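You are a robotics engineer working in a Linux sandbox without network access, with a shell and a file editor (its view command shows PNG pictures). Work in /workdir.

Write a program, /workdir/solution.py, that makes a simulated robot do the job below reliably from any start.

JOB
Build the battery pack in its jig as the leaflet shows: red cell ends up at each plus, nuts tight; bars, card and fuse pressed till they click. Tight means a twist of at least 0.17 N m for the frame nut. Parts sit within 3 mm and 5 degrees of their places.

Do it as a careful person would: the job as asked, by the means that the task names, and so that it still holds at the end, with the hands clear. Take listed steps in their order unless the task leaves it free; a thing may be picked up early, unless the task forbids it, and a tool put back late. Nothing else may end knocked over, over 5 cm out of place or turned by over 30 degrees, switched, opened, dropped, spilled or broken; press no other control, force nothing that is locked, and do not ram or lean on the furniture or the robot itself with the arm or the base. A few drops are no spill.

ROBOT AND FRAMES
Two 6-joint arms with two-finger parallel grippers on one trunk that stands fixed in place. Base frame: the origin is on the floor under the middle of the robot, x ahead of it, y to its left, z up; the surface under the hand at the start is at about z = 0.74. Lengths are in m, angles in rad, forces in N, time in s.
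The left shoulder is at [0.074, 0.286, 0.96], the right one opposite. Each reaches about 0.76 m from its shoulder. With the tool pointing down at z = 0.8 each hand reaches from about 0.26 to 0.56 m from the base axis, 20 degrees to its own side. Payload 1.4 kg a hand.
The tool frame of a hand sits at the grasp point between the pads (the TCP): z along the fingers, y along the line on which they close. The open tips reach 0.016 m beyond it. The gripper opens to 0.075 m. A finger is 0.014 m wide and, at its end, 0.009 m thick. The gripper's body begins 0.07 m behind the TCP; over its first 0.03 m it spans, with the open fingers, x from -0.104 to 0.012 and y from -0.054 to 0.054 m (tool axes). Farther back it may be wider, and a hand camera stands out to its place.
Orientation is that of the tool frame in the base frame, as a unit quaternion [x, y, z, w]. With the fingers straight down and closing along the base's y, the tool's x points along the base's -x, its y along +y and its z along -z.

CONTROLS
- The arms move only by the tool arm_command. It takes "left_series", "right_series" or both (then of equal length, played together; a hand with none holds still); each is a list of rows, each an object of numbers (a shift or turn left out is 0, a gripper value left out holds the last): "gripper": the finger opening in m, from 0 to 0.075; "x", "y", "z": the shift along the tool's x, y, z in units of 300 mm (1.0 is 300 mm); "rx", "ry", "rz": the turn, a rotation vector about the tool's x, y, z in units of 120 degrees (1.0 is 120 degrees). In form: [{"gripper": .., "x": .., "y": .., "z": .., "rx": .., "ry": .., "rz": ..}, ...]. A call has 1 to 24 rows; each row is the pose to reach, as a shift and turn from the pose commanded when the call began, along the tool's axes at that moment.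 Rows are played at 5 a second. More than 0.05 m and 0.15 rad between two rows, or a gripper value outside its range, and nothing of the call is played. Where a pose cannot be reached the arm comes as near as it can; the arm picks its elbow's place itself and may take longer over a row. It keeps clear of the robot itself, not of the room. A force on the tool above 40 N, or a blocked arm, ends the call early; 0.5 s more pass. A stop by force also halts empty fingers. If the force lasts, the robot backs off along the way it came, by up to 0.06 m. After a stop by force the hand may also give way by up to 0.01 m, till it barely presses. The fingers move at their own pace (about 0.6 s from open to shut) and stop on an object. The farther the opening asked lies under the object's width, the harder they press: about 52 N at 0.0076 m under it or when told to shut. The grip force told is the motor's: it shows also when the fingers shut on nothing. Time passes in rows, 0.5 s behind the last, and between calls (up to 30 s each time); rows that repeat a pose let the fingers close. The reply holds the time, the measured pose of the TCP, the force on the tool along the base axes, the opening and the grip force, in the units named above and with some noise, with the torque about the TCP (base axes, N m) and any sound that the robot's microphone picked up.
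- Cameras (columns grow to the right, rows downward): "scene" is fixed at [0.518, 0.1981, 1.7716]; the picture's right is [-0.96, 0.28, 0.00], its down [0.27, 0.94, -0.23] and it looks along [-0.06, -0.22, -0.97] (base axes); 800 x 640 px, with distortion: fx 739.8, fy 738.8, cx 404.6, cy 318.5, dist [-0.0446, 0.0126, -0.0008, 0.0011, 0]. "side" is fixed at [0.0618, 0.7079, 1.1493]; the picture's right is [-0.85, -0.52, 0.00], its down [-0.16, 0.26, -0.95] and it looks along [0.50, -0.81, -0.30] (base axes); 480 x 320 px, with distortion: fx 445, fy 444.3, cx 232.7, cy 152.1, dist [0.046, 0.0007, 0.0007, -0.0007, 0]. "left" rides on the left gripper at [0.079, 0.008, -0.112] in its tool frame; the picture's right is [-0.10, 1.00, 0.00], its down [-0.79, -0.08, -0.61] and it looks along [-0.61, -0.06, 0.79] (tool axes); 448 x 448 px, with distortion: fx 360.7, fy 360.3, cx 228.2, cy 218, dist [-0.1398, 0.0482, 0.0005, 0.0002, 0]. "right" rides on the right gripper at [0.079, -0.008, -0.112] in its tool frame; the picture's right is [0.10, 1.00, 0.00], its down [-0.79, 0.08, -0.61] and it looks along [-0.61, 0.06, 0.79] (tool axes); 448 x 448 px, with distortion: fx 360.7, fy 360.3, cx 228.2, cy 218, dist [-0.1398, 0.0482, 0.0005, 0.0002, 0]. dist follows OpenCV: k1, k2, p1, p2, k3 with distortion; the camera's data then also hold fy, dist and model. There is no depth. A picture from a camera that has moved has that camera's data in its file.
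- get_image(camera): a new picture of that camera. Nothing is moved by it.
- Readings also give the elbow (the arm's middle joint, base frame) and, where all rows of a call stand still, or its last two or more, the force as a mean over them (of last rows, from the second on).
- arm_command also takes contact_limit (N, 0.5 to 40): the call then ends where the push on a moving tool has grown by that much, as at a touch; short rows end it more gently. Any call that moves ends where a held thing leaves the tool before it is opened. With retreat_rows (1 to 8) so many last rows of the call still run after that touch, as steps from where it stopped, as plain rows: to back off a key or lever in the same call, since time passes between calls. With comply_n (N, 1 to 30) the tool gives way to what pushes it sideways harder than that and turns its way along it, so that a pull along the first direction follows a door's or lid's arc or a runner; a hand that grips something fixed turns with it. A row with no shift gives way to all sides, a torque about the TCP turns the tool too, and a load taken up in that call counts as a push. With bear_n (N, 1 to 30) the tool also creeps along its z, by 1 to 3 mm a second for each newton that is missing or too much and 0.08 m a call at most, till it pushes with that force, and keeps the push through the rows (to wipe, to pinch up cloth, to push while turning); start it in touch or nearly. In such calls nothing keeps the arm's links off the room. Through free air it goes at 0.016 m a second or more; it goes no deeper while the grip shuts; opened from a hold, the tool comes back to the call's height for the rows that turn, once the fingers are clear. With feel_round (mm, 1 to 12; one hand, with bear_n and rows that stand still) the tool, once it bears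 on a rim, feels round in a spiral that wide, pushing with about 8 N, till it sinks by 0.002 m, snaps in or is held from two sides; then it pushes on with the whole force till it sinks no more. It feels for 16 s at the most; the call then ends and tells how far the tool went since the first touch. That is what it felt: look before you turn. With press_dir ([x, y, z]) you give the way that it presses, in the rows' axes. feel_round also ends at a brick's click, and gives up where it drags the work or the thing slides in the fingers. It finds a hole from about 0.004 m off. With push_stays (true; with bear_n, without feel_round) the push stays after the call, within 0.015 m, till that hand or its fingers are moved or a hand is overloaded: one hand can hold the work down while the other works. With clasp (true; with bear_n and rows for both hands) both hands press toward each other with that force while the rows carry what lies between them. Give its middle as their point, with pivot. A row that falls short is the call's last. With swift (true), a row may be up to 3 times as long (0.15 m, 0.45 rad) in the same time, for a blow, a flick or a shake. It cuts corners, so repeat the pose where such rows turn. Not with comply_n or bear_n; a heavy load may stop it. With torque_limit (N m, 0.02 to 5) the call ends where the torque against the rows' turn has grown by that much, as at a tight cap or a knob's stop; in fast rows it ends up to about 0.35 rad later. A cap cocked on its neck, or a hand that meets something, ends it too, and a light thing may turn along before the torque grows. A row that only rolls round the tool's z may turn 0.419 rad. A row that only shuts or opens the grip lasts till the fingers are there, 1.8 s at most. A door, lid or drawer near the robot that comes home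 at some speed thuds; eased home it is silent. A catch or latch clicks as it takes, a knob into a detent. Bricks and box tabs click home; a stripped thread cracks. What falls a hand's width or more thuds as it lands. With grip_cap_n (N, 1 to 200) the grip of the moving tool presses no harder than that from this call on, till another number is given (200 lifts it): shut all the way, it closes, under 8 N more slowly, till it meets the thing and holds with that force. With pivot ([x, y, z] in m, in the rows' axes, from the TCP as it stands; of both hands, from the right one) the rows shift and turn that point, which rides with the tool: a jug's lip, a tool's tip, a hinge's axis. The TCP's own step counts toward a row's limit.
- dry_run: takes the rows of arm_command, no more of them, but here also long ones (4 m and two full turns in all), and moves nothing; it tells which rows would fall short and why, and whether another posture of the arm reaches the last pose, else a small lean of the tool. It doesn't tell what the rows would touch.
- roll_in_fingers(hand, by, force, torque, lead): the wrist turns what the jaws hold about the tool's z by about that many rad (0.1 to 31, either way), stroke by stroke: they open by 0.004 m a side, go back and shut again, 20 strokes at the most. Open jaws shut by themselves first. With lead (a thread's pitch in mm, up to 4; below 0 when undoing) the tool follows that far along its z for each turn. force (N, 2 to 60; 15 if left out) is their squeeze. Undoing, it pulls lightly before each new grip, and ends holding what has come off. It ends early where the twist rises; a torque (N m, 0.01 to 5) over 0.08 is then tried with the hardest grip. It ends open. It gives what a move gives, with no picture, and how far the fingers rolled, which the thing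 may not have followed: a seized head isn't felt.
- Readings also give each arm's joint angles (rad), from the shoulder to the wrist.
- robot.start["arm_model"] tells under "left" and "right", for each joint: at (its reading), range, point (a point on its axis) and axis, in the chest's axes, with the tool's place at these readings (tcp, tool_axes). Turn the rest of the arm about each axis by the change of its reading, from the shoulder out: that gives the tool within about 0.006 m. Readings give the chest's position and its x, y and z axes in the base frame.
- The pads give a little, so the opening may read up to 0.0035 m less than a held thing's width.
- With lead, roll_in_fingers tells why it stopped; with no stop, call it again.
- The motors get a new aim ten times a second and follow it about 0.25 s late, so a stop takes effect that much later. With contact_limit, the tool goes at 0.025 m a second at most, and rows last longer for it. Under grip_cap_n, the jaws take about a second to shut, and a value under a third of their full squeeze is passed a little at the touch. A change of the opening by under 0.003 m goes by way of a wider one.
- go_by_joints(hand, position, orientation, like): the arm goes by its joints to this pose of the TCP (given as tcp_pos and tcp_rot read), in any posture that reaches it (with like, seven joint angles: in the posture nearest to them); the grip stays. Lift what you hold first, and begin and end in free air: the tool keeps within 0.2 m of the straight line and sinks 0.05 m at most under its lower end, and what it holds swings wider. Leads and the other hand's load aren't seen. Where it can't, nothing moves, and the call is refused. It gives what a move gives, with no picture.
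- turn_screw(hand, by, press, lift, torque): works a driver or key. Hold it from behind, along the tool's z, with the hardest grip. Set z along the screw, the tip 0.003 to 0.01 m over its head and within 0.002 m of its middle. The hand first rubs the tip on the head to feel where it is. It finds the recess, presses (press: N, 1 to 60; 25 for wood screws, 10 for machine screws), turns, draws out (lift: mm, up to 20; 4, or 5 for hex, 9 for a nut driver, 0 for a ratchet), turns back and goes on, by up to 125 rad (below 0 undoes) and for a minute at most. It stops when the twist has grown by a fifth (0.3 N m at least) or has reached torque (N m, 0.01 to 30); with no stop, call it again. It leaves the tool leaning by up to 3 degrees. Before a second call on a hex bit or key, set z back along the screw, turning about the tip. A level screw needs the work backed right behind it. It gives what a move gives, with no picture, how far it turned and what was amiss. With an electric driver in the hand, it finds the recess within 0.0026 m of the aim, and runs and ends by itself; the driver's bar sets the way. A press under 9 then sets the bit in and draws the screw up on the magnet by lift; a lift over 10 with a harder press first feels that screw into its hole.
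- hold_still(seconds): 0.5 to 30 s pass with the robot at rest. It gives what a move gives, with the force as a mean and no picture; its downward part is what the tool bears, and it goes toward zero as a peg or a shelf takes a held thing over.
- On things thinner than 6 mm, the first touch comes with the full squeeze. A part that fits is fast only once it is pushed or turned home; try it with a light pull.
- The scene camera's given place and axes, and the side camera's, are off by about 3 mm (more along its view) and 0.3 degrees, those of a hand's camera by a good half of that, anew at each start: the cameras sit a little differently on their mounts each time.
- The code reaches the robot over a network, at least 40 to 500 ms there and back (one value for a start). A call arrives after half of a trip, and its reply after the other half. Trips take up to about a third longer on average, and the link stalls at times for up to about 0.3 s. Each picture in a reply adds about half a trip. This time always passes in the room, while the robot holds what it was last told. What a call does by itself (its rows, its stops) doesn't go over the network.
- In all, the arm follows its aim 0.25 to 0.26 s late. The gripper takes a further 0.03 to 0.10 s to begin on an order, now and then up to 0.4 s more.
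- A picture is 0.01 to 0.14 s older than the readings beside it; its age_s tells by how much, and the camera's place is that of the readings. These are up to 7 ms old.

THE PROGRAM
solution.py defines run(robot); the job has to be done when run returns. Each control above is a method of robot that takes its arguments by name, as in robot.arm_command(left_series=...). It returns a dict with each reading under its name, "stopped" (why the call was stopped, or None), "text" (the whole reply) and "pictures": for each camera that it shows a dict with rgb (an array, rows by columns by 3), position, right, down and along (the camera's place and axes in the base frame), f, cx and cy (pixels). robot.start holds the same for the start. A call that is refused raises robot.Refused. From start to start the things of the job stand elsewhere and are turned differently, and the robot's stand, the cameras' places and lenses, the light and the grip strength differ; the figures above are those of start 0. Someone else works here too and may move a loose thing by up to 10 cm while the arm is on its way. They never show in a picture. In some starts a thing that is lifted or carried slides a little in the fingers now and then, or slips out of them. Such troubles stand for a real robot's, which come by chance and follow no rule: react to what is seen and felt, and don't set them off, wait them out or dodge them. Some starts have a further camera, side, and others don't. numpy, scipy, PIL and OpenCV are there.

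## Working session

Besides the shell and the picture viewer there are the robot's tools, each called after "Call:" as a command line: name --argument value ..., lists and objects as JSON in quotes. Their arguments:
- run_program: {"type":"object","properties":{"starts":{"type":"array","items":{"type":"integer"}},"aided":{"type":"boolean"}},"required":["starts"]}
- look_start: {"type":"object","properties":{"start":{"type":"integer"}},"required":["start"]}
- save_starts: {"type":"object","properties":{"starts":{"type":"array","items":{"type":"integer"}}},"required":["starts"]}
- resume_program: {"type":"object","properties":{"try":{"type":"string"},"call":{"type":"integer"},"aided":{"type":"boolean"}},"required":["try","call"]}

Start 0 reads:
time: 0.0
left_tcp_pos: [0.2702, 0.0475, 0.9842]
left_tcp_rot: [0.002, 1.0, 0.0, 0.003]
left_wrist_force: [-0.4, -0.1, -0.5]
left_moment: [0.0, -0.05, 0.0]
left_finger_gap: 0.0748
left_grasp_force: 0.0
left_joint angles: [0.784, 0.33, 0.0, 1.421, 1.386, 1.574, 0.78]
left_elbow: [0.1335, 0.2236, 1.2081]
right_tcp_pos: [0.3088, -0.2458, 0.984]
right_tcp_rot: [-0.003, 1.0, 0.002, 0.0]
right_wrist_force: [-0.6, -0.1, -0.6]
right_moment: [0.01, 0.0, 0.0]
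right_finger_gap: 0.0752
right_grasp_force: 0.2
right_joint angles: [0.182, 0.096, 0.0, 1.709, 1.337, 1.567, 0.178]
right_elbow: [0.1044, -0.2923, 1.2234]
chest position: [-0.0, 0.0, 0.96]
chest axes: [[1.0, 0.0, 0.0], [0.0, 1.0, 0.0], [0.0, 0.0, 1.0]]
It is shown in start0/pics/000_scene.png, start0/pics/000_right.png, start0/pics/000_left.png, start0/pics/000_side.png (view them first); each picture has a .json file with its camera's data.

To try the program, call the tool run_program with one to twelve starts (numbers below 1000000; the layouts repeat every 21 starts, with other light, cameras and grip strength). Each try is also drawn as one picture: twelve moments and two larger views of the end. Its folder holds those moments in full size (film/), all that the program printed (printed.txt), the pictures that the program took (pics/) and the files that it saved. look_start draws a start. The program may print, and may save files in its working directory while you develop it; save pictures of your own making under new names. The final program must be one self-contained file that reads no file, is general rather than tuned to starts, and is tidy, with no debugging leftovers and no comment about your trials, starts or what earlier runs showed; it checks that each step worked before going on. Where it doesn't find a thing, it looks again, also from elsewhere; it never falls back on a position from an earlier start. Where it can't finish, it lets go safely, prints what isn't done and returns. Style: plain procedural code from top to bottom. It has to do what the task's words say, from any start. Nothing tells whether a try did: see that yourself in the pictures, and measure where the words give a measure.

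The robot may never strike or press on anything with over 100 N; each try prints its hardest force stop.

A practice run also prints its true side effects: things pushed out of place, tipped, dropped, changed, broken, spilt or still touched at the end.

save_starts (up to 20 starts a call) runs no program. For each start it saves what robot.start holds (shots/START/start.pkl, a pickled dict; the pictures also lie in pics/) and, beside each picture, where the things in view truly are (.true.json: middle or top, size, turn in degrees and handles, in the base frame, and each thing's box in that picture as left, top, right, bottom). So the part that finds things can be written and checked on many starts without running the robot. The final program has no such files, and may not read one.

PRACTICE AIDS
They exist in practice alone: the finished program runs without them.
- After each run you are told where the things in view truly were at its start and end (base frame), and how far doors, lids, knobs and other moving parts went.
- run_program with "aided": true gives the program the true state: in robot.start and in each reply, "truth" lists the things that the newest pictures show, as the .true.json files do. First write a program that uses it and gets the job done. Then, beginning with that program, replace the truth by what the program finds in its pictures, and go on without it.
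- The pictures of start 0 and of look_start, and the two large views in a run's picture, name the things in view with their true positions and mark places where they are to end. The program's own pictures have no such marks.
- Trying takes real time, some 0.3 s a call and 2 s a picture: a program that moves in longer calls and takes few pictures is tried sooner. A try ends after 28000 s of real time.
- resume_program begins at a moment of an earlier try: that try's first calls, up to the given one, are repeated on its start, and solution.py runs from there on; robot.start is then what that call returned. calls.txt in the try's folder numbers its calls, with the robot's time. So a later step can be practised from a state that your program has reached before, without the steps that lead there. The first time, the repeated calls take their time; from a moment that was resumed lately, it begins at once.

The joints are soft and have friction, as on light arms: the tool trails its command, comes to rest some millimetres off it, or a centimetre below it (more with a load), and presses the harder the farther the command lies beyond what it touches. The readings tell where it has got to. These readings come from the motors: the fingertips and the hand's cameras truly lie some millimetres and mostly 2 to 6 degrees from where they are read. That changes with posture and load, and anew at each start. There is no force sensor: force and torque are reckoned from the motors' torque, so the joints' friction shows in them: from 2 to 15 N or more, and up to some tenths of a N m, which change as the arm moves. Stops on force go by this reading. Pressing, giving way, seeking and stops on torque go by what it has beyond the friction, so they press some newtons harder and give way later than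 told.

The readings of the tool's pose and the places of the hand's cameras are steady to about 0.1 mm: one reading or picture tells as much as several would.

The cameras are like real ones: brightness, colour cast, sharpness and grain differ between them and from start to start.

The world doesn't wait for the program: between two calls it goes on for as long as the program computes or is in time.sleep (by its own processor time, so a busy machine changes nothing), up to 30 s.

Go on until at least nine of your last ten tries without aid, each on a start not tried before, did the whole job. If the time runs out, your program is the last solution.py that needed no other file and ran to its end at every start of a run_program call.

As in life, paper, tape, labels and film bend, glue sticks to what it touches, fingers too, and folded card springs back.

```bash
cd /workdir; ls -laR . | head -60; for f in start0/pics/*.json; do echo $f; cat $f; echo; done; nproc; free -g; python3 -V
```

```text
.:
total 16
drwxr-xr-x  4 agent agent 4096 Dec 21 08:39 .
drwxr-xr-x 22 root  root  4096 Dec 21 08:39 ..
drwxr-xr-x  2 agent agent 4096 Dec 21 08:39 pics
drwxr-xr-x  3 agent agent 4096 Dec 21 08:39 start0

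./pics:
total 8
drwxr-xr-x 2 agent agent 4096 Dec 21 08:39 .
drwxr-xr-x 4 agent agent 4096 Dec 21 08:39 ..

./start0:
total 12
drwxr-xr-x 3 agent agent 4096 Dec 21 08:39 .
drwxr-xr-x 4 agent agent 4096 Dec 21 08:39 ..
drwxr-xr-x 2 agent agent 4096 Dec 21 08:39 pics

./start0/pics:
total 1324
drwxr-xr-x 2 agent agent   4096 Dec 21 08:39 .
drwxr-xr-x 3 agent agent   4096 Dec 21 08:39 ..
-rw-r--r-- 1 agent agent    276 Jan  1  1970 000_left.json
-rw-r--r-- 1 agent agent 229916 Jan  1  1970 000_left.png
-rw-r--r-- 1 agent agent    274 Jan  1  1970 000_right.json
-rw-r--r-- 1 agent agent 229275 Jan  1  1970 000_right.png
-rw-r--r-- 1 agent agent    274 Jan  1  1970 000_scene.json
-rw-r--r-- 1 agent agent 642234 Jan  1  1970 000_scene.png
-rw-r--r-- 1 agent agent    276 Jan  1  1970 000_side.json
-rw-r--r-- 1 agent agent 223599 Jan  1  1970 000_side.png
start0/pics/000_left.json
{"position": [0.1904, 0.0554, 1.0966], "right": [0.1016, 0.9949, 0.0007], "down": [0.7837, -0.0805, 0.6158], "along": [0.6127, -0.0621, -0.7879], "f": 360.7, "cx": 228.2, "cy": 218.0, "fy": 360.3, "dist": [-0.1398, 0.0482, 0.0005, 0.0002, 0], "model": "radial", "age_s": 0.04}
start0/pics/000_right.json
{"position": [0.2303, -0.2541, 1.0965], "right": [-0.102, 0.9948, 0.0046], "down": [0.787, 0.0779, 0.612], "along": [0.6084, 0.0661, -0.7909], "f": 360.7, "cx": 228.2, "cy": 218.0, "fy": 360.3, "dist": [-0.1398, 0.0482, 0.0005, 0.0002, 0], "model": "radial", "age_s": 0.044}
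start0/pics/000_scene.json
{"position": [0.518, 0.1981, 1.7716], "right": [-0.9615, 0.275, 0.0], "down": [0.2674, 0.9351, -0.2324], "along": [-0.0639, -0.2235, -0.9726], "f": 739.8, "cx": 404.6, "cy": 318.5, "fy": 738.8, "dist": [-0.0446, 0.0126, -0.0008, 0.0011, 0], "model": "radial", "age_s": 0.02}
start0/pics/000_side.json
{"position": [0.0618, 0.7079, 1.1493], "right": [-0.8513, -0.5247, 0.0], "down": [-0.1586, 0.2573, -0.9532], "along": [0.5002, -0.8115, -0.3022], "f": 445.0, "cx": 232.7, "cy": 152.1, "fy": 444.3, "dist": [0.046, 0.0007, 0.0007, -0.0007, 0], "model": "radial", "age_s": 0.022}
2
               total        used        free      shared  buff/cache   available
Mem:               3           0           3           0           0           3
Swap:              0           0           0
Python 3.13.15
```

View /workdir/start0/pics/000_scene.png

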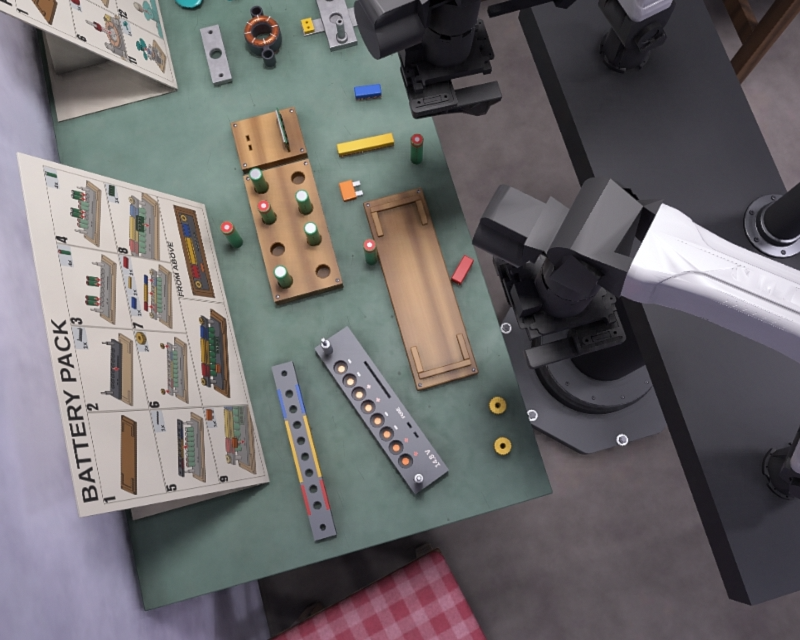

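View /workdir/start0/pics/000_right.png

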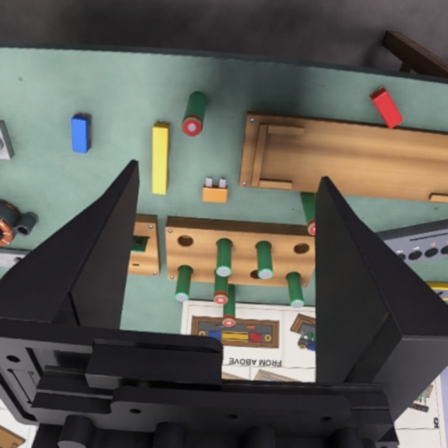

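View /workdir/start0/pics/000_left.png

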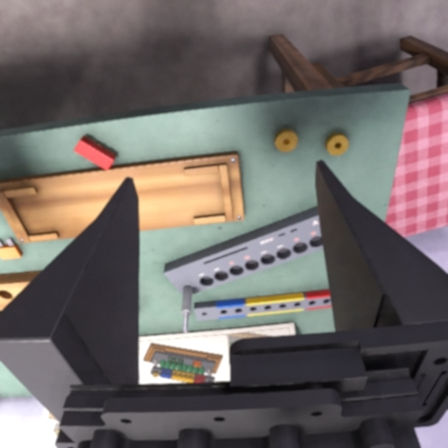

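View /workdir/start0/pics/000_side.png

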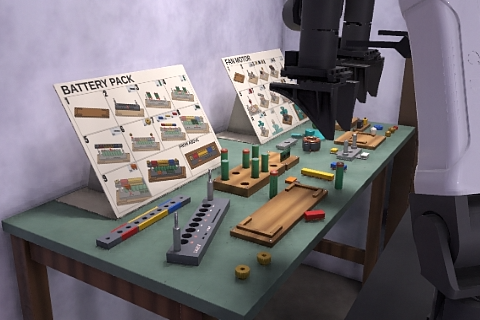

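Call:
look_start --start 0

```text
time: 0.0
left_tcp_pos: [0.2702, 0.0475, 0.9842]
left_tcp_rot: [0.002, 1.0, 0.0, 0.003]
left_wrist_force: [-0.4, -0.1, -0.5]
left_moment: [0.0, -0.05, 0.0]
left_finger_gap: 0.0748
left_grasp_force: 0.0
left_joint angles: [0.784, 0.33, 0.0, 1.421, 1.386, 1.574, 0.78]
left_elbow: [0.1335, 0.2236, 1.2081]
right_tcp_pos: [0.3088, -0.2458, 0.984]
right_tcp_rot: [-0.003, 1.0, 0.002, 0.0]
right_wrist_force: [-0.6, -0.1, -0.6]
right_moment: [0.01, 0.0, 0.0]
right_finger_gap: 0.0752
right_grasp_force: 0.2
right_joint angles: [0.182, 0.096, 0.0, 1.709, 1.337, 1.567, 0.178]
right_elbow: [0.1044, -0.2923, 1.2234]
chest position: [-0.0, 0.0, 0.96]
chest axes: [[1.0, 0.0, 0.0], [0.0, 1.0, 0.0], [0.0, 0.0, 1.0]]
pictures: runs/001_start0/pics/000_scene.png, runs/001_start0/pics/000_right.png, runs/001_start0/pics/000_left.png, runs/001_start0/pics/000_side.png
```

Call:
save_starts --starts '[0,1,2,3,4,5,6,7,8,9,10,11,12,13,14,15,16,17,18,19]'

```text
shots/0: start.pkl, 
shots/1: start.pkl, 
shots/2: start.pkl, 
shots/3: start.pkl, 
shots/4: start.pkl, 
shots/5: start.pkl, 
shots/6: start.pkl, 
shots/7: start.pkl, 
shots/8: start.pkl, 
shots/9: start.pkl, 
shots/10: start.pkl, 
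shots/11: start.pkl, 
shots/12: start.pkl, 
shots/13: start.pkl, 
shots/14: start.pkl, 
shots/15: start.pkl, 
shots/16: start.pkl, 
shots/17: start.pkl, 
shots/18: start.pkl, 
shots/19: start.pkl, 
```

```bash
cd /workdir; ls -R runs shots/0; cat shots/0/pics/000_scene.true.json; python3 -c "
import pickle
d=pickle.load(open('shots/0/start.pkl','rb'))
for k,v in d.items():
    if k!='pictures': print(k, v)
print({k:list(v.keys()) for k,v in d['pictures'].items()})
"
```

```text
runs:
001_start0

runs/001_start0:
pics

runs/001_start0/pics:
000_left.json
000_left.png
000_right.json
000_right.png
000_scene.json
000_scene.png
000_side.json
000_side.png

shots/0:
pics
start.pkl

shots/0/pics:
000_left.json
000_left.png
000_right.json
000_right.png
000_scene.json
000_scene.png
000_side.json
000_side.png
stopped None
text time: 0.0
left_tcp_pos: [0.2702, 0.0475, 0.9842]
left_tcp_rot: [0.002, 1.0, 0.0, 0.003]
left_wrist_force: [-0.4, -0.1, -0.5]
left_moment: [0.0, -0.05, 0.0]
left_finger_gap: 0.0748
left_grasp_force: 0.0
left_joint angles: [0.784, 0.33, 0.0, 1.421, 1.386, 1.574, 0.78]
left_elbow: [0.1335, 0.2236, 1.2081]
right_tcp_pos: [0.3088, -0.2458, 0.984]
right_tcp_rot: [-0.003, 1.0, 0.002, 0.0]
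right_wrist_force: [-0.6, -0.1, -0.6]
right_moment: [0.01, 0.0, 0.0]
right_finger_gap: 0.0752
right_grasp_force: 0.2
right_joint angles: [0.182, 0.096, 0.0, 1.709, 1.337, 1.567, 0.178]
right_elbow: [0.1044, -0.2923, 1.2234]
chest position: [-0.0, 0.0, 0.96]
chest axes: [[1.0, 0.0, 0.0], [0.0, 1.0, 0.0], [0.0, 0.0, 1.0]]
time 0.0
left_tcp_pos [0.2702, 0.0475, 0.9842]
left_tcp_rot [0.002, 1.0, 0.0, 0.003]
left_wrist_force [-0.4, -0.1, -0.5]
left_moment [0.0, -0.05, 0.0]
left_finger_gap 0.0748
left_grasp_force 0.0
left_joint angles [0.784, 0.33, 0.0, 1.421, 1.386, 1.574, 0.78]
left_elbow [0.1335, 0.2236, 1.2081]
right_tcp_pos [0.3088, -0.2458, 0.984]
right_tcp_rot [-0.003, 1.0, 0.002, 0.0]
right_wrist_force [-0.6, -0.1, -0.6]
right_moment [0.01, 0.0, 0.0]
right_finger_gap 0.0752
right_grasp_force 0.2
right_joint angles [0.182, 0.096, 0.0, 1.709, 1.337, 1.567, 0.178]
right_elbow [0.1044, -0.2923, 1.2234]
chest position [-0.0, 0.0, 0.96]
chest axes [[1.0, 0.0, 0.0], [0.0, 1.0, 0.0], [0.0, 0.0, 1.0]]
arm_model {'left': {'at': [0.784, 0.33039, 0.0, 1.42122, 1.38614, 1.57464, 0.78034], 'range': [[-2.58309, 3.01942], [-1.53589, 2.05949], [0.0, 0.0], [0.03491, 3.05433], [-1.53589, 1.53589], [0.03491, 3.10669], [-2.05949, 2.05949]], 'point': [[0.06, 0.3, -0.0409], [0.0741, 0.2859, 0.0], [0.0741, 0.2859, 0.0], [0.1348, 0.2254, 0.2497], [0.3131, 0.0476, 0.2647], [0.3412, 0.0195, 0.1908], [0.3135, 0.0474, 0.1554]], 'axis': [[0.0, 0.0, -1.0], [0.7062, 0.7081, 0.0], [0.0, 0.0, 0.0], [0.7062, 0.7081, 0.0], [0.7062, 0.7081, 0.0], [0.7081, -0.7062, 0.0038], [-0.0054, -0.0001, 1.0]], 'slides': [False, False, False, False, False, False, False], 'tcp': [0.2702, 0.0476, 0.0242], 'tool_axes': [[-1.0, 0.0038, -0.0054], [0.0038, 1.0, 0.0001], [0.0054, 0.0001, -1.0]]}, 'right': {'at': [0.18169, 0.09652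, 0.0, 1.7078, 1.33657, 1.56678, 0.17715], 'range': [[-2.58309, 3.01942], [-1.53589, 2.05949], [0.0, 0.0], [0.03491, 3.05433], [-1.53589, 1.53589], [0.03491, 3.10669], [-2.05949, 2.05949]], 'point': [[0.06, -0.3, -0.0409], [0.0797, -0.2964, 0.0], [0.0797, -0.2964, 0.0], [0.1047, -0.2918, 0.2628], [0.3528, -0.2462, 0.2644], [0.3917, -0.239, 0.1904], [0.3528, -0.246, 0.1551]], 'axis': [[0.0, 0.0, 1.0], [-0.1808, 0.9835, 0.0], [0.0, 0.0, 0.0], [-0.1808, 0.9835, 0.0], [-0.1808, 0.9835, 0.0], [-0.9835, -0.1808, -0.0006], [-0.0001, 0.0041, -1.0]], 'slides': [False, False, False, False, False, False, False], 'tcp': [0.3088, -0.2457, 0.0241], 'tool_axes': [[-1.0, -0.0046, 0.0001], [-0.0046, 1.0, 0.0041], [-0.0001, 0.0041, -1.0]]}}
{'scene': ['position', 'right', 'down', 'along', 'f', 'cx', 'cy', 'fy', 'dist', 'model', 'age_s', 'rgb'], 'right': ['position', 'right', 'down', 'along', 'f', 'cx', 'cy', 'fy', 'dist', 'model', 'age_s', 'rgb'], 'left': ['position', 'right', 'down', 'along', 'f', 'cx', 'cy', 'fy', 'dist', 'model', 'age_s', 'rgb'], 'side': ['position', 'right', 'down', 'along', 'f', 'cx', 'cy', 'fy', 'dist', 'model', 'age_s', 'rgb']}cat: shots/0/pics/000_scene.true.json: No such file or directory
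```

View /workdir/runs/001_start0/pics/000_scene.png

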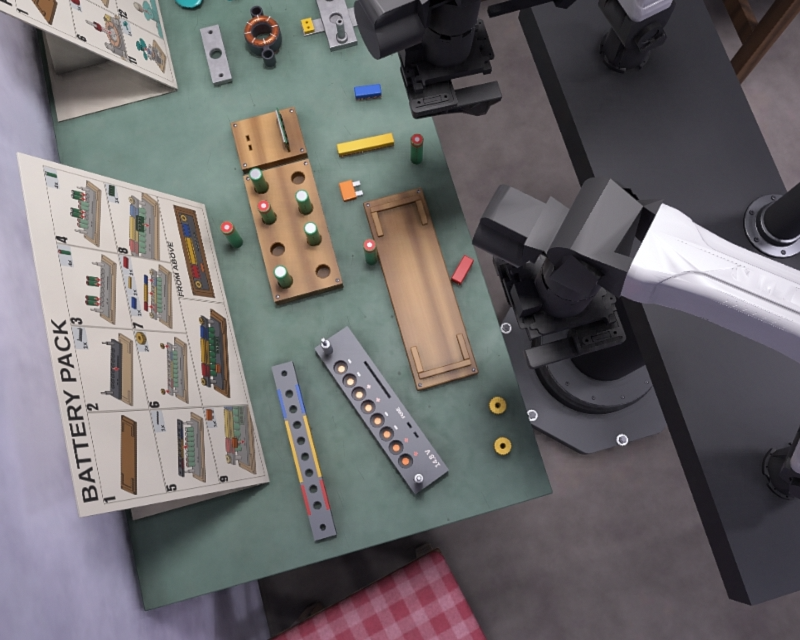

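```bash
cd /workdir; find . -name "*true*" | head; ls shots/*/pics | head -80; cat > solution.py <<'EOF'
def run(robot):
    print(robot.start.keys())
    print(robot.start.get("truth"))
    print([m for m in dir(robot) if not m.startswith('_')])
    r = robot.get_image(camera="scene")
    print({k:v for k,v in r.items() if k!='pictures'})
EOF
```

```text
shots/0/pics:
000_left.json
000_left.png
000_right.json
000_right.png
000_scene.json
000_scene.png
000_side.json
000_side.png

shots/1/pics:
000_left.json
000_left.png
000_right.json
000_right.png
000_scene.json
000_scene.png
000_side.json
000_side.png

shots/10/pics:
000_left.json
000_left.png
000_right.json
000_right.png
000_scene.json
000_scene.png
000_side.json
000_side.png

shots/11/pics:
000_left.json
000_left.png
000_right.json
000_right.png
000_scene.json
000_scene.png
000_side.json
000_side.png

shots/12/pics:
000_left.json
000_left.png
000_right.json
000_right.png
000_scene.json
000_scene.png
000_side.json
000_side.png

shots/13/pics:
000_left.json
000_left.png
000_right.json
000_right.png
000_scene.json
000_scene.png
000_side.json
000_side.png

shots/14/pics:
000_left.json
000_left.png
000_right.json
000_right.png
000_scene.json
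000_scene.png
000_side.json
000_side.png

shots/15/pics:
000_left.json
000_left.png
000_right.json
000_right.png
000_scene.json
000_scene.png
000_side.json
000_side.png
```

Call:
run_program --starts '[0]' --aided true

```text
start 0: the program ran to its end; ended at 1 s after 1 calls; force stops 0; side effects: none; picture: runs/003_start0/film.png
truly, at the start (base frame, m): 
truly, at the end (base frame, m): 
dict_keys(['stopped', 'text', 'time', 'left_tcp_pos', 'left_tcp_rot', 'left_wrist_force', 'left_moment', 'left_finger_gap', 'left_grasp_force', 'left_joint angles', 'left_elbow', 'right_tcp_pos', 'right_tcp_rot', 'right_wrist_force', 'right_moment', 'right_finger_gap', 'right_grasp_force', 'right_joint angles', 'right_elbow', 'chest position', 'chest axes', 'truth', 'pictures', 'arm_model'])
[]
['Refused', 'start']
{'stopped': None, 'text': 'taken', 'taken': '', 'truth': []}
```

View /workdir/runs/003_start0/film.png

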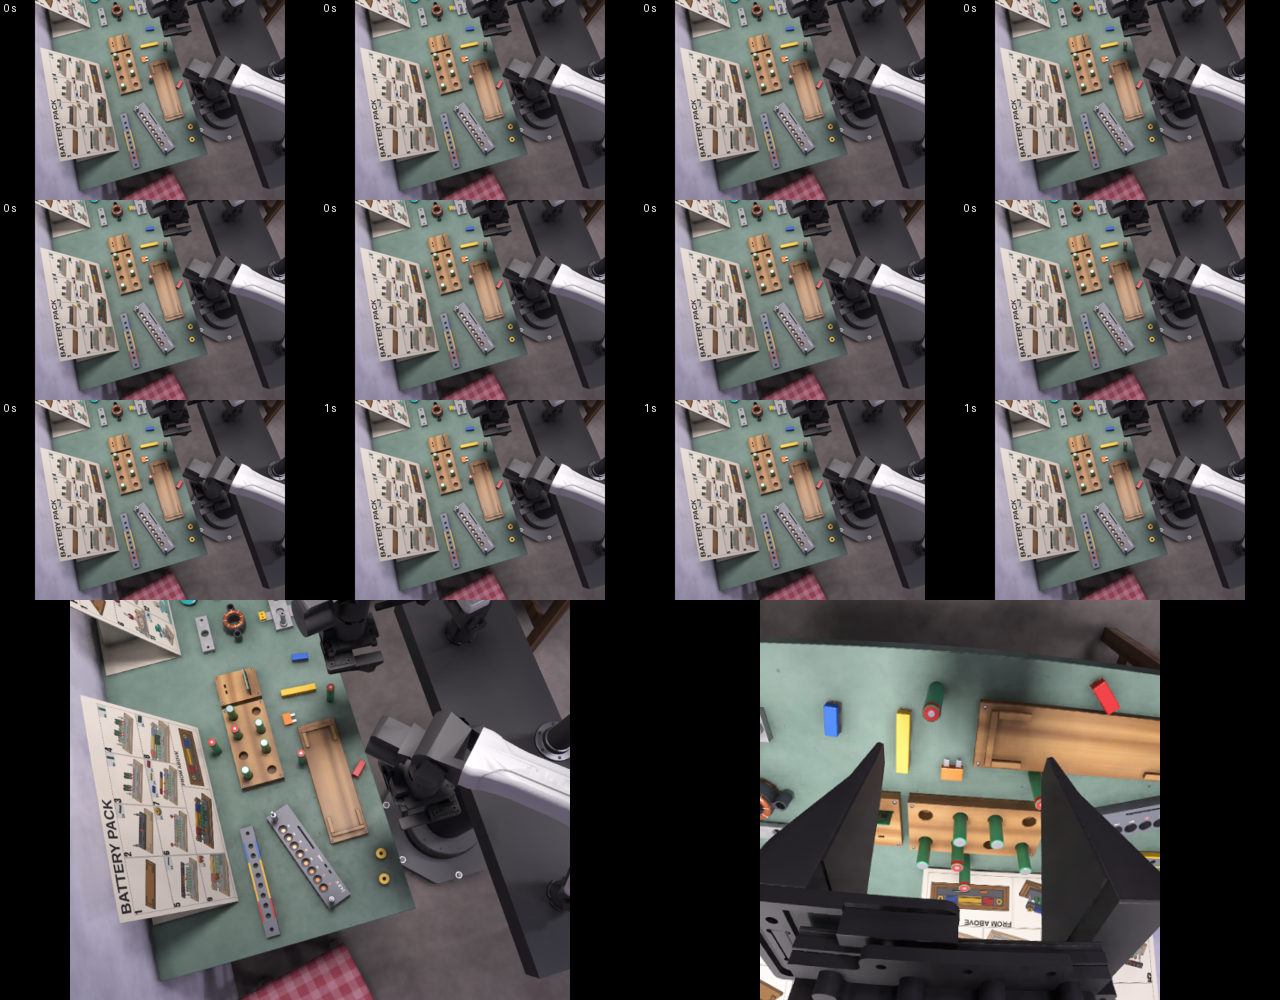

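```bash
cd /workdir; ls -R runs/003_start0; cat runs/003_start0/calls.txt; python3 -c "
from PIL import Image
import glob
for f in sorted(glob.glob('runs/003_start0/film/*')): print(f, Image.open(f).size)
"; pip list 2>/dev/null
```

```text
runs/003_start0:
calls.txt
film
film.png
pics
printed.txt
solution.py

runs/003_start0/film:
00_0s.png
01_0s.png
02_0s.png
03_0s.png
04_0s.png
05_0s.png
06_0s.png
07_0s.png
08_0s.png
09_1s.png
10_1s.png
11_1s.png

runs/003_start0/pics:
000_left.json
000_left.png
000_right.json
000_right.png
000_scene.json
000_scene.png
000_side.json
000_side.png
001_scene.json
001_scene.png
1 0.3 s get_image
runs/003_start0/film/00_0s.png (640, 400)
runs/003_start0/film/01_0s.png (640, 400)
runs/003_start0/film/02_0s.png (640, 400)
runs/003_start0/film/03_0s.png (640, 400)
runs/003_start0/film/04_0s.png (640, 400)
runs/003_start0/film/05_0s.png (640, 400)
runs/003_start0/film/06_0s.png (640, 400)
runs/003_start0/film/07_0s.png (640, 400)
runs/003_start0/film/08_0s.png (640, 400)
runs/003_start0/film/09_1s.png (640, 400)
runs/003_start0/film/10_1s.png (640, 400)
runs/003_start0/film/11_1s.png (640, 400)
```

```bash
cd /workdir; mkdir -p v; python3 -c "
from PIL import Image
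import glob,json,os,pickle
for k in range(5):
    im=Image.new('RGB',(1600,1280))
    for j in range(4):
        s=k*4+j
        im.paste(Image.open(f'shots/{s}/pics/000_scene.png'),((j%2)*800,(j//2)*640))
    im.save(f'v/sc{k}.png')
for s in range(20):
    d=pickle.load(open(f'shots/{s}/start.pkl','rb'))
    p=d['pictures']['scene']
    print(s,list(d['pictures']),p['position'],p['along'],p['f'],p['rgb'].shape,d['left_tcp_pos'],d['right_tcp_pos'],d['chest position'], d['pictures']['left']['f'])
"
```

```text
0 ['scene', 'right', 'left', 'side'] [0.518  0.1981 1.7716] [-0.0639 -0.2235 -0.9726] 739.8 (640, 800, 3) [0.2702, 0.0475, 0.9842] [0.3088, -0.2458, 0.984] [-0.0, 0.0, 0.96] 360.7
1 ['scene', 'right', 'left', 'side'] [ 0.2186 -0.1619  2.2112] [ 0.118   0.1337 -0.984 ] 817.3 (640, 800, 3) [0.3155, 0.1134, 0.9841] [0.2617, -0.4624, 0.9838] [-0.0001, -0.0001, 0.96] 360.7
2 ['scene', 'right', 'left', 'side'] [ 0.6374 -0.235   1.8054] [-0.2135  0.3178 -0.9238] 711.1 (640, 800, 3) [0.2977, 0.1508, 0.9843] [0.2795, -0.4337, 1.0096] [0.0001, 0.0001, 0.9599] 360.7
3 ['scene', 'right', 'left', 'side'] [ 0.6486 -0.3181  1.7946] [-0.1999  0.2402 -0.9499] 645.2 (640, 800, 3) [0.2632, 0.0707, 1.0142] [0.3227, -0.2279, 0.9843] [-0.0, -0.0, 0.9597] 360.7
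4 ['scene', 'right', 'left', 'side'] [0.056  0.24   2.1062] [ 0.2575 -0.2426 -0.9353] 817.3 (640, 800, 3) [0.2976, 0.1504, 0.9847] [0.2563, -0.469, 0.9829] [-0.0001, -0.0002, 0.9601] 360.7
5 ['scene', 'right', 'left', 'side'] [0.6818 0.099  2.1063] [-0.1689 -0.1667 -0.9714] 817.3 (640, 800, 3) [0.273, 0.0256, 0.9841] [0.3293, -0.2185, 1.0081] [-0.0, 0.0001, 0.9601] 360.7
6 ['scene', 'right', 'left', 'side'] [0.4856 0.006  1.7498] [-0.1113 -0.0701 -0.9913] 685.2 (640, 800, 3) [0.2682, 0.0561, 0.985] [0.3077, -0.2473, 1.0212] [0.0001, 0.0001, 0.9601] 360.7
7 ['scene', 'right', 'left', 'side'] [ 0.1768 -0.264   1.7636] [ 0.2676  0.291  -0.9185] 730.2 (640, 800, 3) [0.3033, 0.1408, 1.0084] [0.2508, -0.4695, 1.0299] [-0.0002, -0.0, 0.96] 360.7
8 ['scene', 'right', 'left', 'side'] [ 0.6113 -0.3752  2.1002] [-0.1759  0.2001 -0.9639] 812.7 (640, 800, 3) [0.274, 0.0126, 0.9844] [0.3028, -0.2533, 1.02] [0.0, -0.0002, 0.9599] 360.7
9 ['scene', 'right', 'left', 'side'] [ 0.1863 -0.3494  1.8036] [ 0.1832  0.3881 -0.9033] 691.8 (640, 800, 3) [0.2903, 0.1668, 0.9842] [0.2826, -0.4297, 0.9814] [0.0, 0.0, 0.96] 360.7
10 ['scene', 'right', 'left', 'side'] [ 0.1646 -0.2894  1.7664] [ 0.2266  0.3044 -0.9252] 748.6 (640, 800, 3) [0.3163, 0.1094, 0.984] [0.2492, -0.4763, 0.9839] [-0.0, 0.0001, 0.9599] 360.7
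11 ['scene', 'right', 'left', 'side'] [ 0.1491 -0.1372  1.8543] [ 0.2202  0.1355 -0.966 ] 646.1 (640, 800, 3) [0.2632, 0.0785, 0.9841] [0.2502, -0.4717, 0.9846] [-0.0001, 0.0001, 0.9601] 360.7
12 ['scene', 'right', 'left', 'side'] [ 0.2339 -0.1047  1.8613] [ 0.1617 -0.0311 -0.9864] 711.9 (640, 800, 3) [0.2968, 0.4059, 0.9829] [0.2954, -0.2621, 0.9842] [0.0, -0.0001, 0.9601] 360.7
13 ['scene', 'right', 'left', 'side'] [ 0.0792 -0.3754  1.7783] [ 0.305   0.2962 -0.9051] 777.5 (640, 800, 3) [0.2721, 0.0161, 0.9847] [0.2139, -0.5085, 0.9839] [-0.0001, 0.0001, 0.96] 360.7
14 ['scene', 'right', 'left', 'side'] [ 0.0216 -0.1054  1.7354] [ 0.3573 -0.026  -0.9336] 786.7 (640, 800, 3) [0.2723, 0.0052, 0.9849] [0.3314, -0.3595, 0.9842] [0.0, -0.0, 0.96] 360.7
15 ['scene', 'right', 'left', 'side'] [0.2078 0.1585 1.7768] [ 0.2692 -0.1325 -0.9539] 817.3 (640, 800, 3) [0.2937, 0.1608, 0.9844] [0.266, -0.4531, 1.0187] [-0.0004, 0.0, 0.9601] 360.7
16 ['scene', 'right', 'left', 'side'] [ 0.1826 -0.202   1.8437] [ 0.1691  0.2851 -0.9435] 817.3 (640, 800, 3) [0.3005, 0.1467, 1.0117] [0.2806, -0.4307, 0.983] [0.0002, 0.0001, 0.96] 360.7
17 ['scene', 'right', 'left', 'side'] [ 0.1938 -0.3545  1.7617] [ 0.188   0.4086 -0.8932] 775.9 (640, 800, 3) [0.2911, 0.1635, 0.9856] [0.2636, -0.4552, 0.9839] [0.0001, -0.0002, 0.96] 360.7
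18 ['scene', 'right', 'left', 'side'] [ 0.2149 -0.3242  1.8104] [ 0.2182  0.3199 -0.922 ] 784.5 (640, 800, 3) [0.3064, 0.1335, 0.9845] [0.2501, -0.4742, 0.9833] [0.0, 0.0001, 0.96] 360.7
19 ['scene', 'right', 'left', 'side'] [ 0.2043 -0.2401  1.8282] [ 0.2014  0.1877 -0.9614] 789.8 (640, 800, 3) [0.2652, 0.0691, 1.0128] [0.2241, -0.5008, 0.9848] [-0.0, -0.0001, 0.9599] 360.7
```

View /workdir/v/sc0.png

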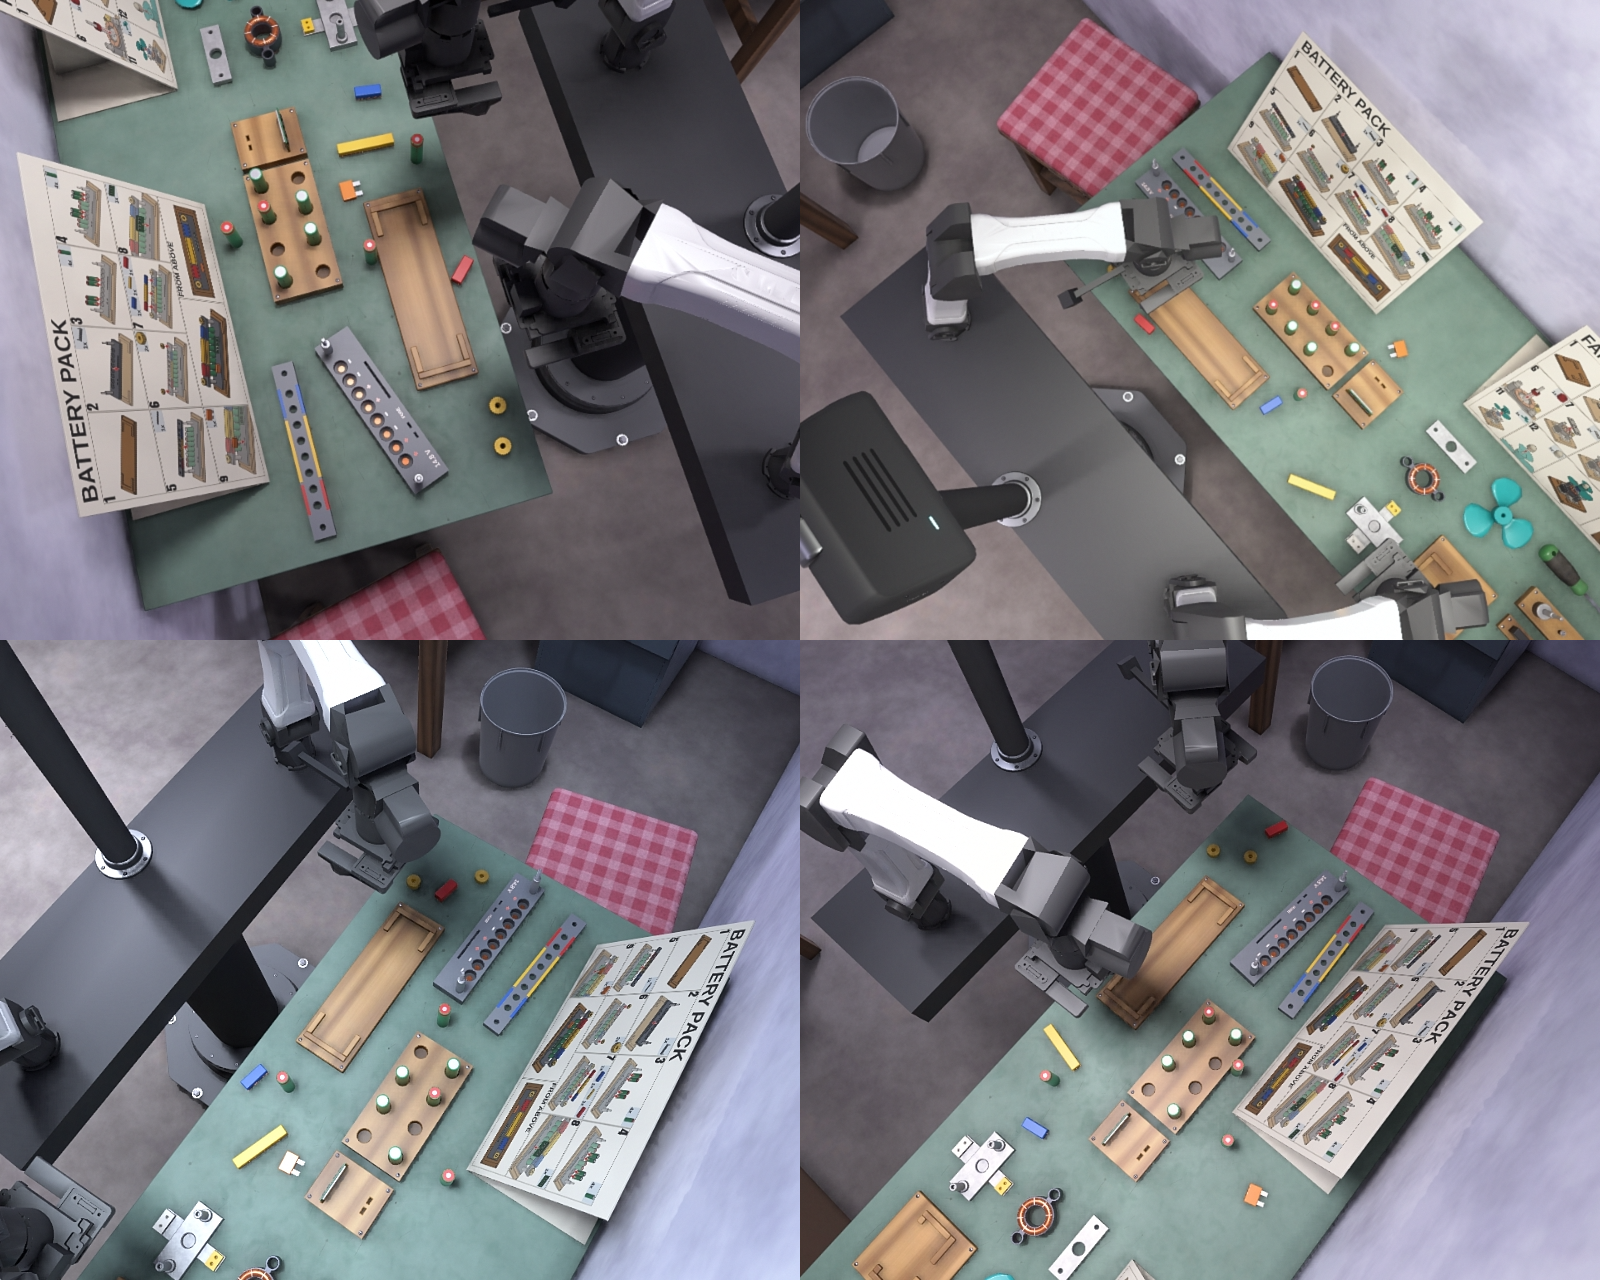

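View /workdir/v/sc1.png

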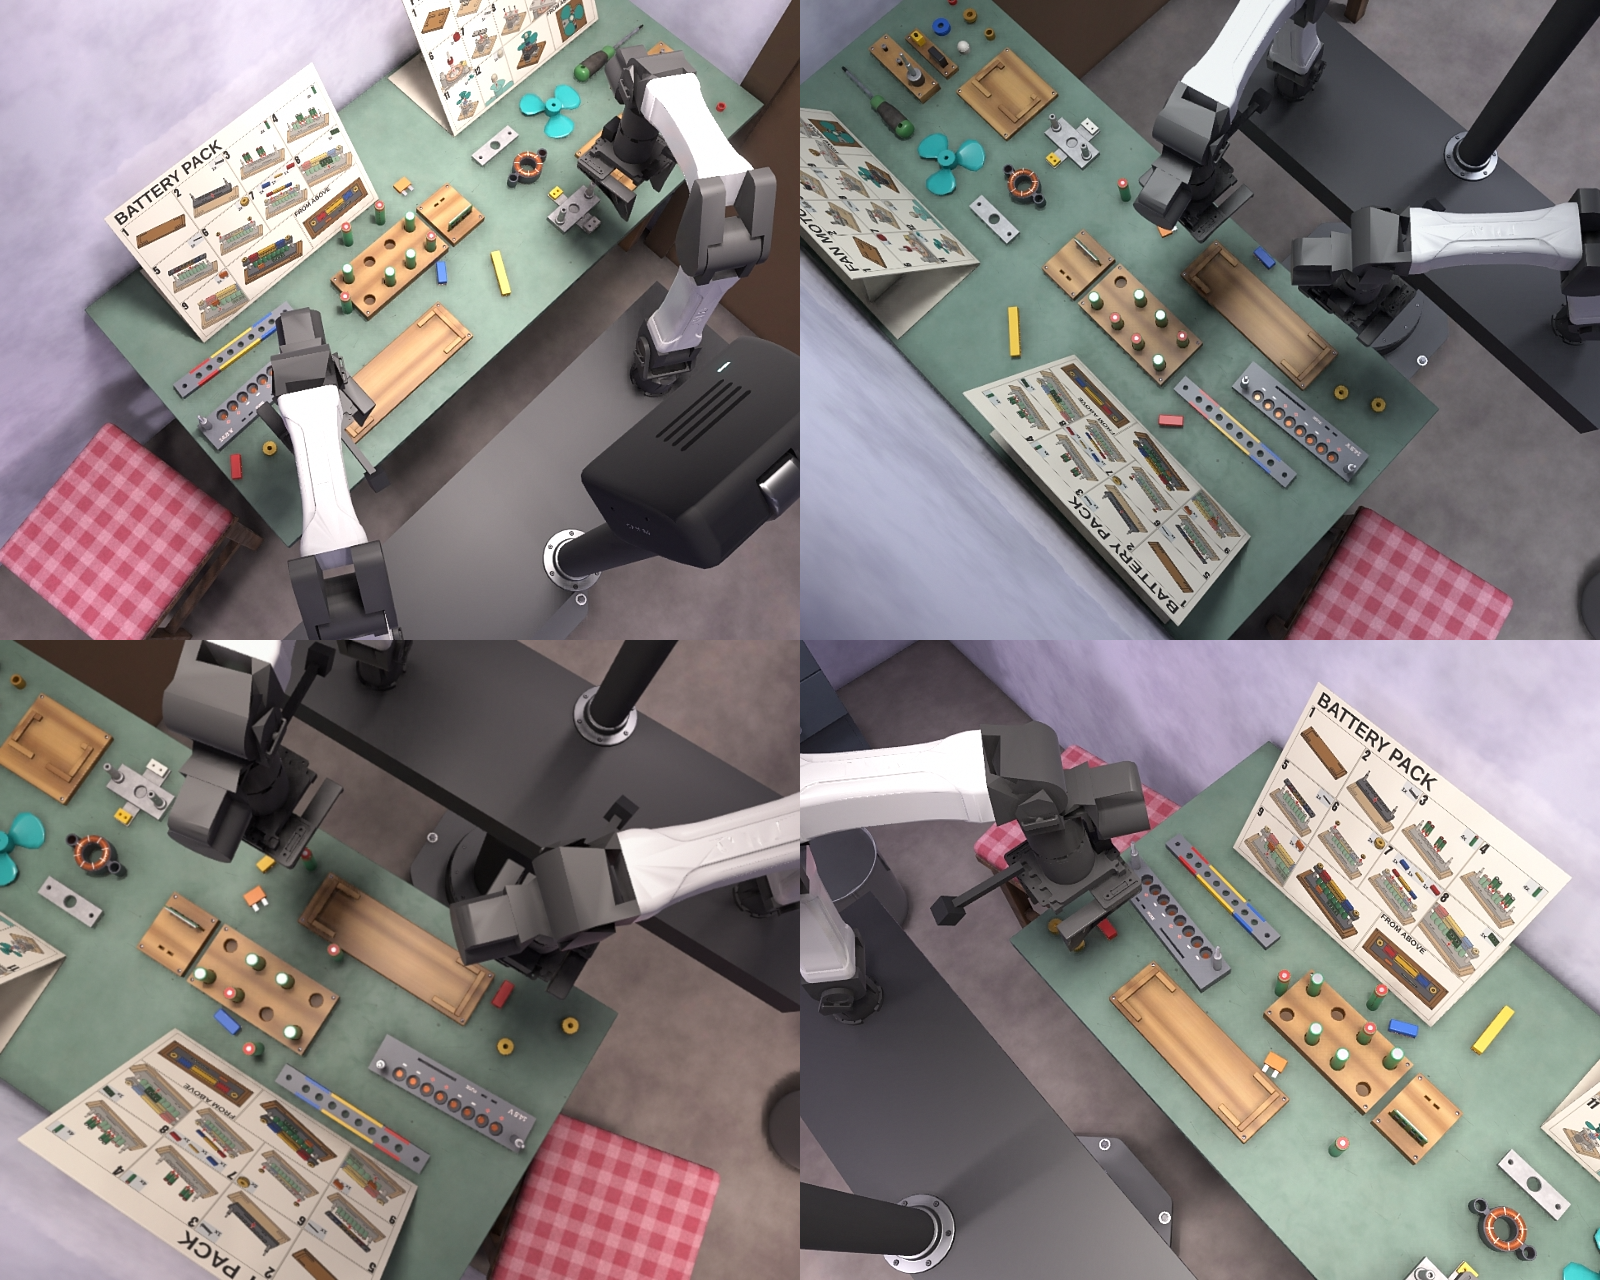

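```bash
cd /workdir; cat > u.py <<'EOF'
import numpy as np, cv2, json, pickle
from PIL import Image
def load(path):
    d=json.load(open(path[:-4]+'.json')); d['rgb']=np.array(Image.open(path).convert('RGB')); return d
def proj(c,P):
    P=np.asarray(P,float)-np.array(c['position'])
    R=np.array([c['right'],c['down'],c['along']])
    q=P@R.T
    x=q[...,0]/q[...,2]; y=q[...,1]/q[...,2]
    k1,k2,p1,p2,k3=c['dist']
    r2=x*x+y*y; s=1+k1*r2+k2*r2*r2+k3*r2**3
    xd=x*s+2*p1*x*y+p2*(r2+2*x*x); yd=y*s+p1*(r2+2*y*y)+2*p2*x*y
    return np.stack([c['f']*xd+c['cx'],c['fy']*yd+c['cy']],-1)
def ray(c,uv):
    uv=np.asarray(uv,float)
    K=np.array([[c['f'],0,c['cx']],[0,c['fy'],c['cy']],[0,0,1]])
    n=cv2.undistortPointsIter(uv.reshape(-1,1,2),K,np.array(c['dist'],float),None,None,(3,30,1e-9)).reshape(-1,2)
    d=np.c_[n,np.ones(len(n))]@np.array([c['right'],c['down'],c['along']])
    return d.reshape(uv.shape[:-1]+(3,))
def hit(c,uv,z):
    d=ray(c,uv); p=np.array(c['position'])
    return p+d*((z-p[2])/d[...,2])[...,None]
def ortho(c,z,x0=0.15,x1=0.7,y0=-0.45,y1=0.45,res=0.001):
    xs=np.arange(x1,x0,-res); ys=np.arange(y1,y0,-res)
    X,Y=np.meshgrid(xs,ys,indexing='ij')
    uv=proj(c,np.stack([X,Y,np.full_like(X,z)],-1)).astype(np.float32)
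    return cv2.remap(c['rgb'],uv[...,0],uv[...,1],cv2.INTER_CUBIC)
def save(a,p): Image.fromarray(a).save(p)
def grid(ims,n):
    h=max(i.shape[0] for i in ims); w=max(i.shape[1] for i in ims)
    out=np.zeros((h*((len(ims)+n-1)//n),w*n,3),np.uint8)
    for k,i in enumerate(ims): out[(k//n)*h:(k//n)*h+i.shape[0],(k%n)*w:(k%n)*w+i.shape[1]]=i
    return out
EOF
python3 -c "
from u import *
ims=[]
for s in range(20):
    c=load(f'shots/{s}/pics/000_scene.png')
    o=ortho(c,0.75,res=0.0017).copy()
    for x in np.arange(0.2,0.7,0.1):
        for y in np.arange(-0.4,0.45,0.1):
            cv2.circle(o,(int((0.45-y)/0.0017),int((0.7-x)/0.0017)),2 if abs(y)<.01 else 1,(255,255,0),-1)
    cv2.putText(o,str(s),(5,20),0,0.7,(255,255,0),2)
    ims.append(o)
save(grid(ims[:12],3),'v/o1.png');save(grid(ims[12:],3),'v/o2.png')
"
```

```text
(no output)
```

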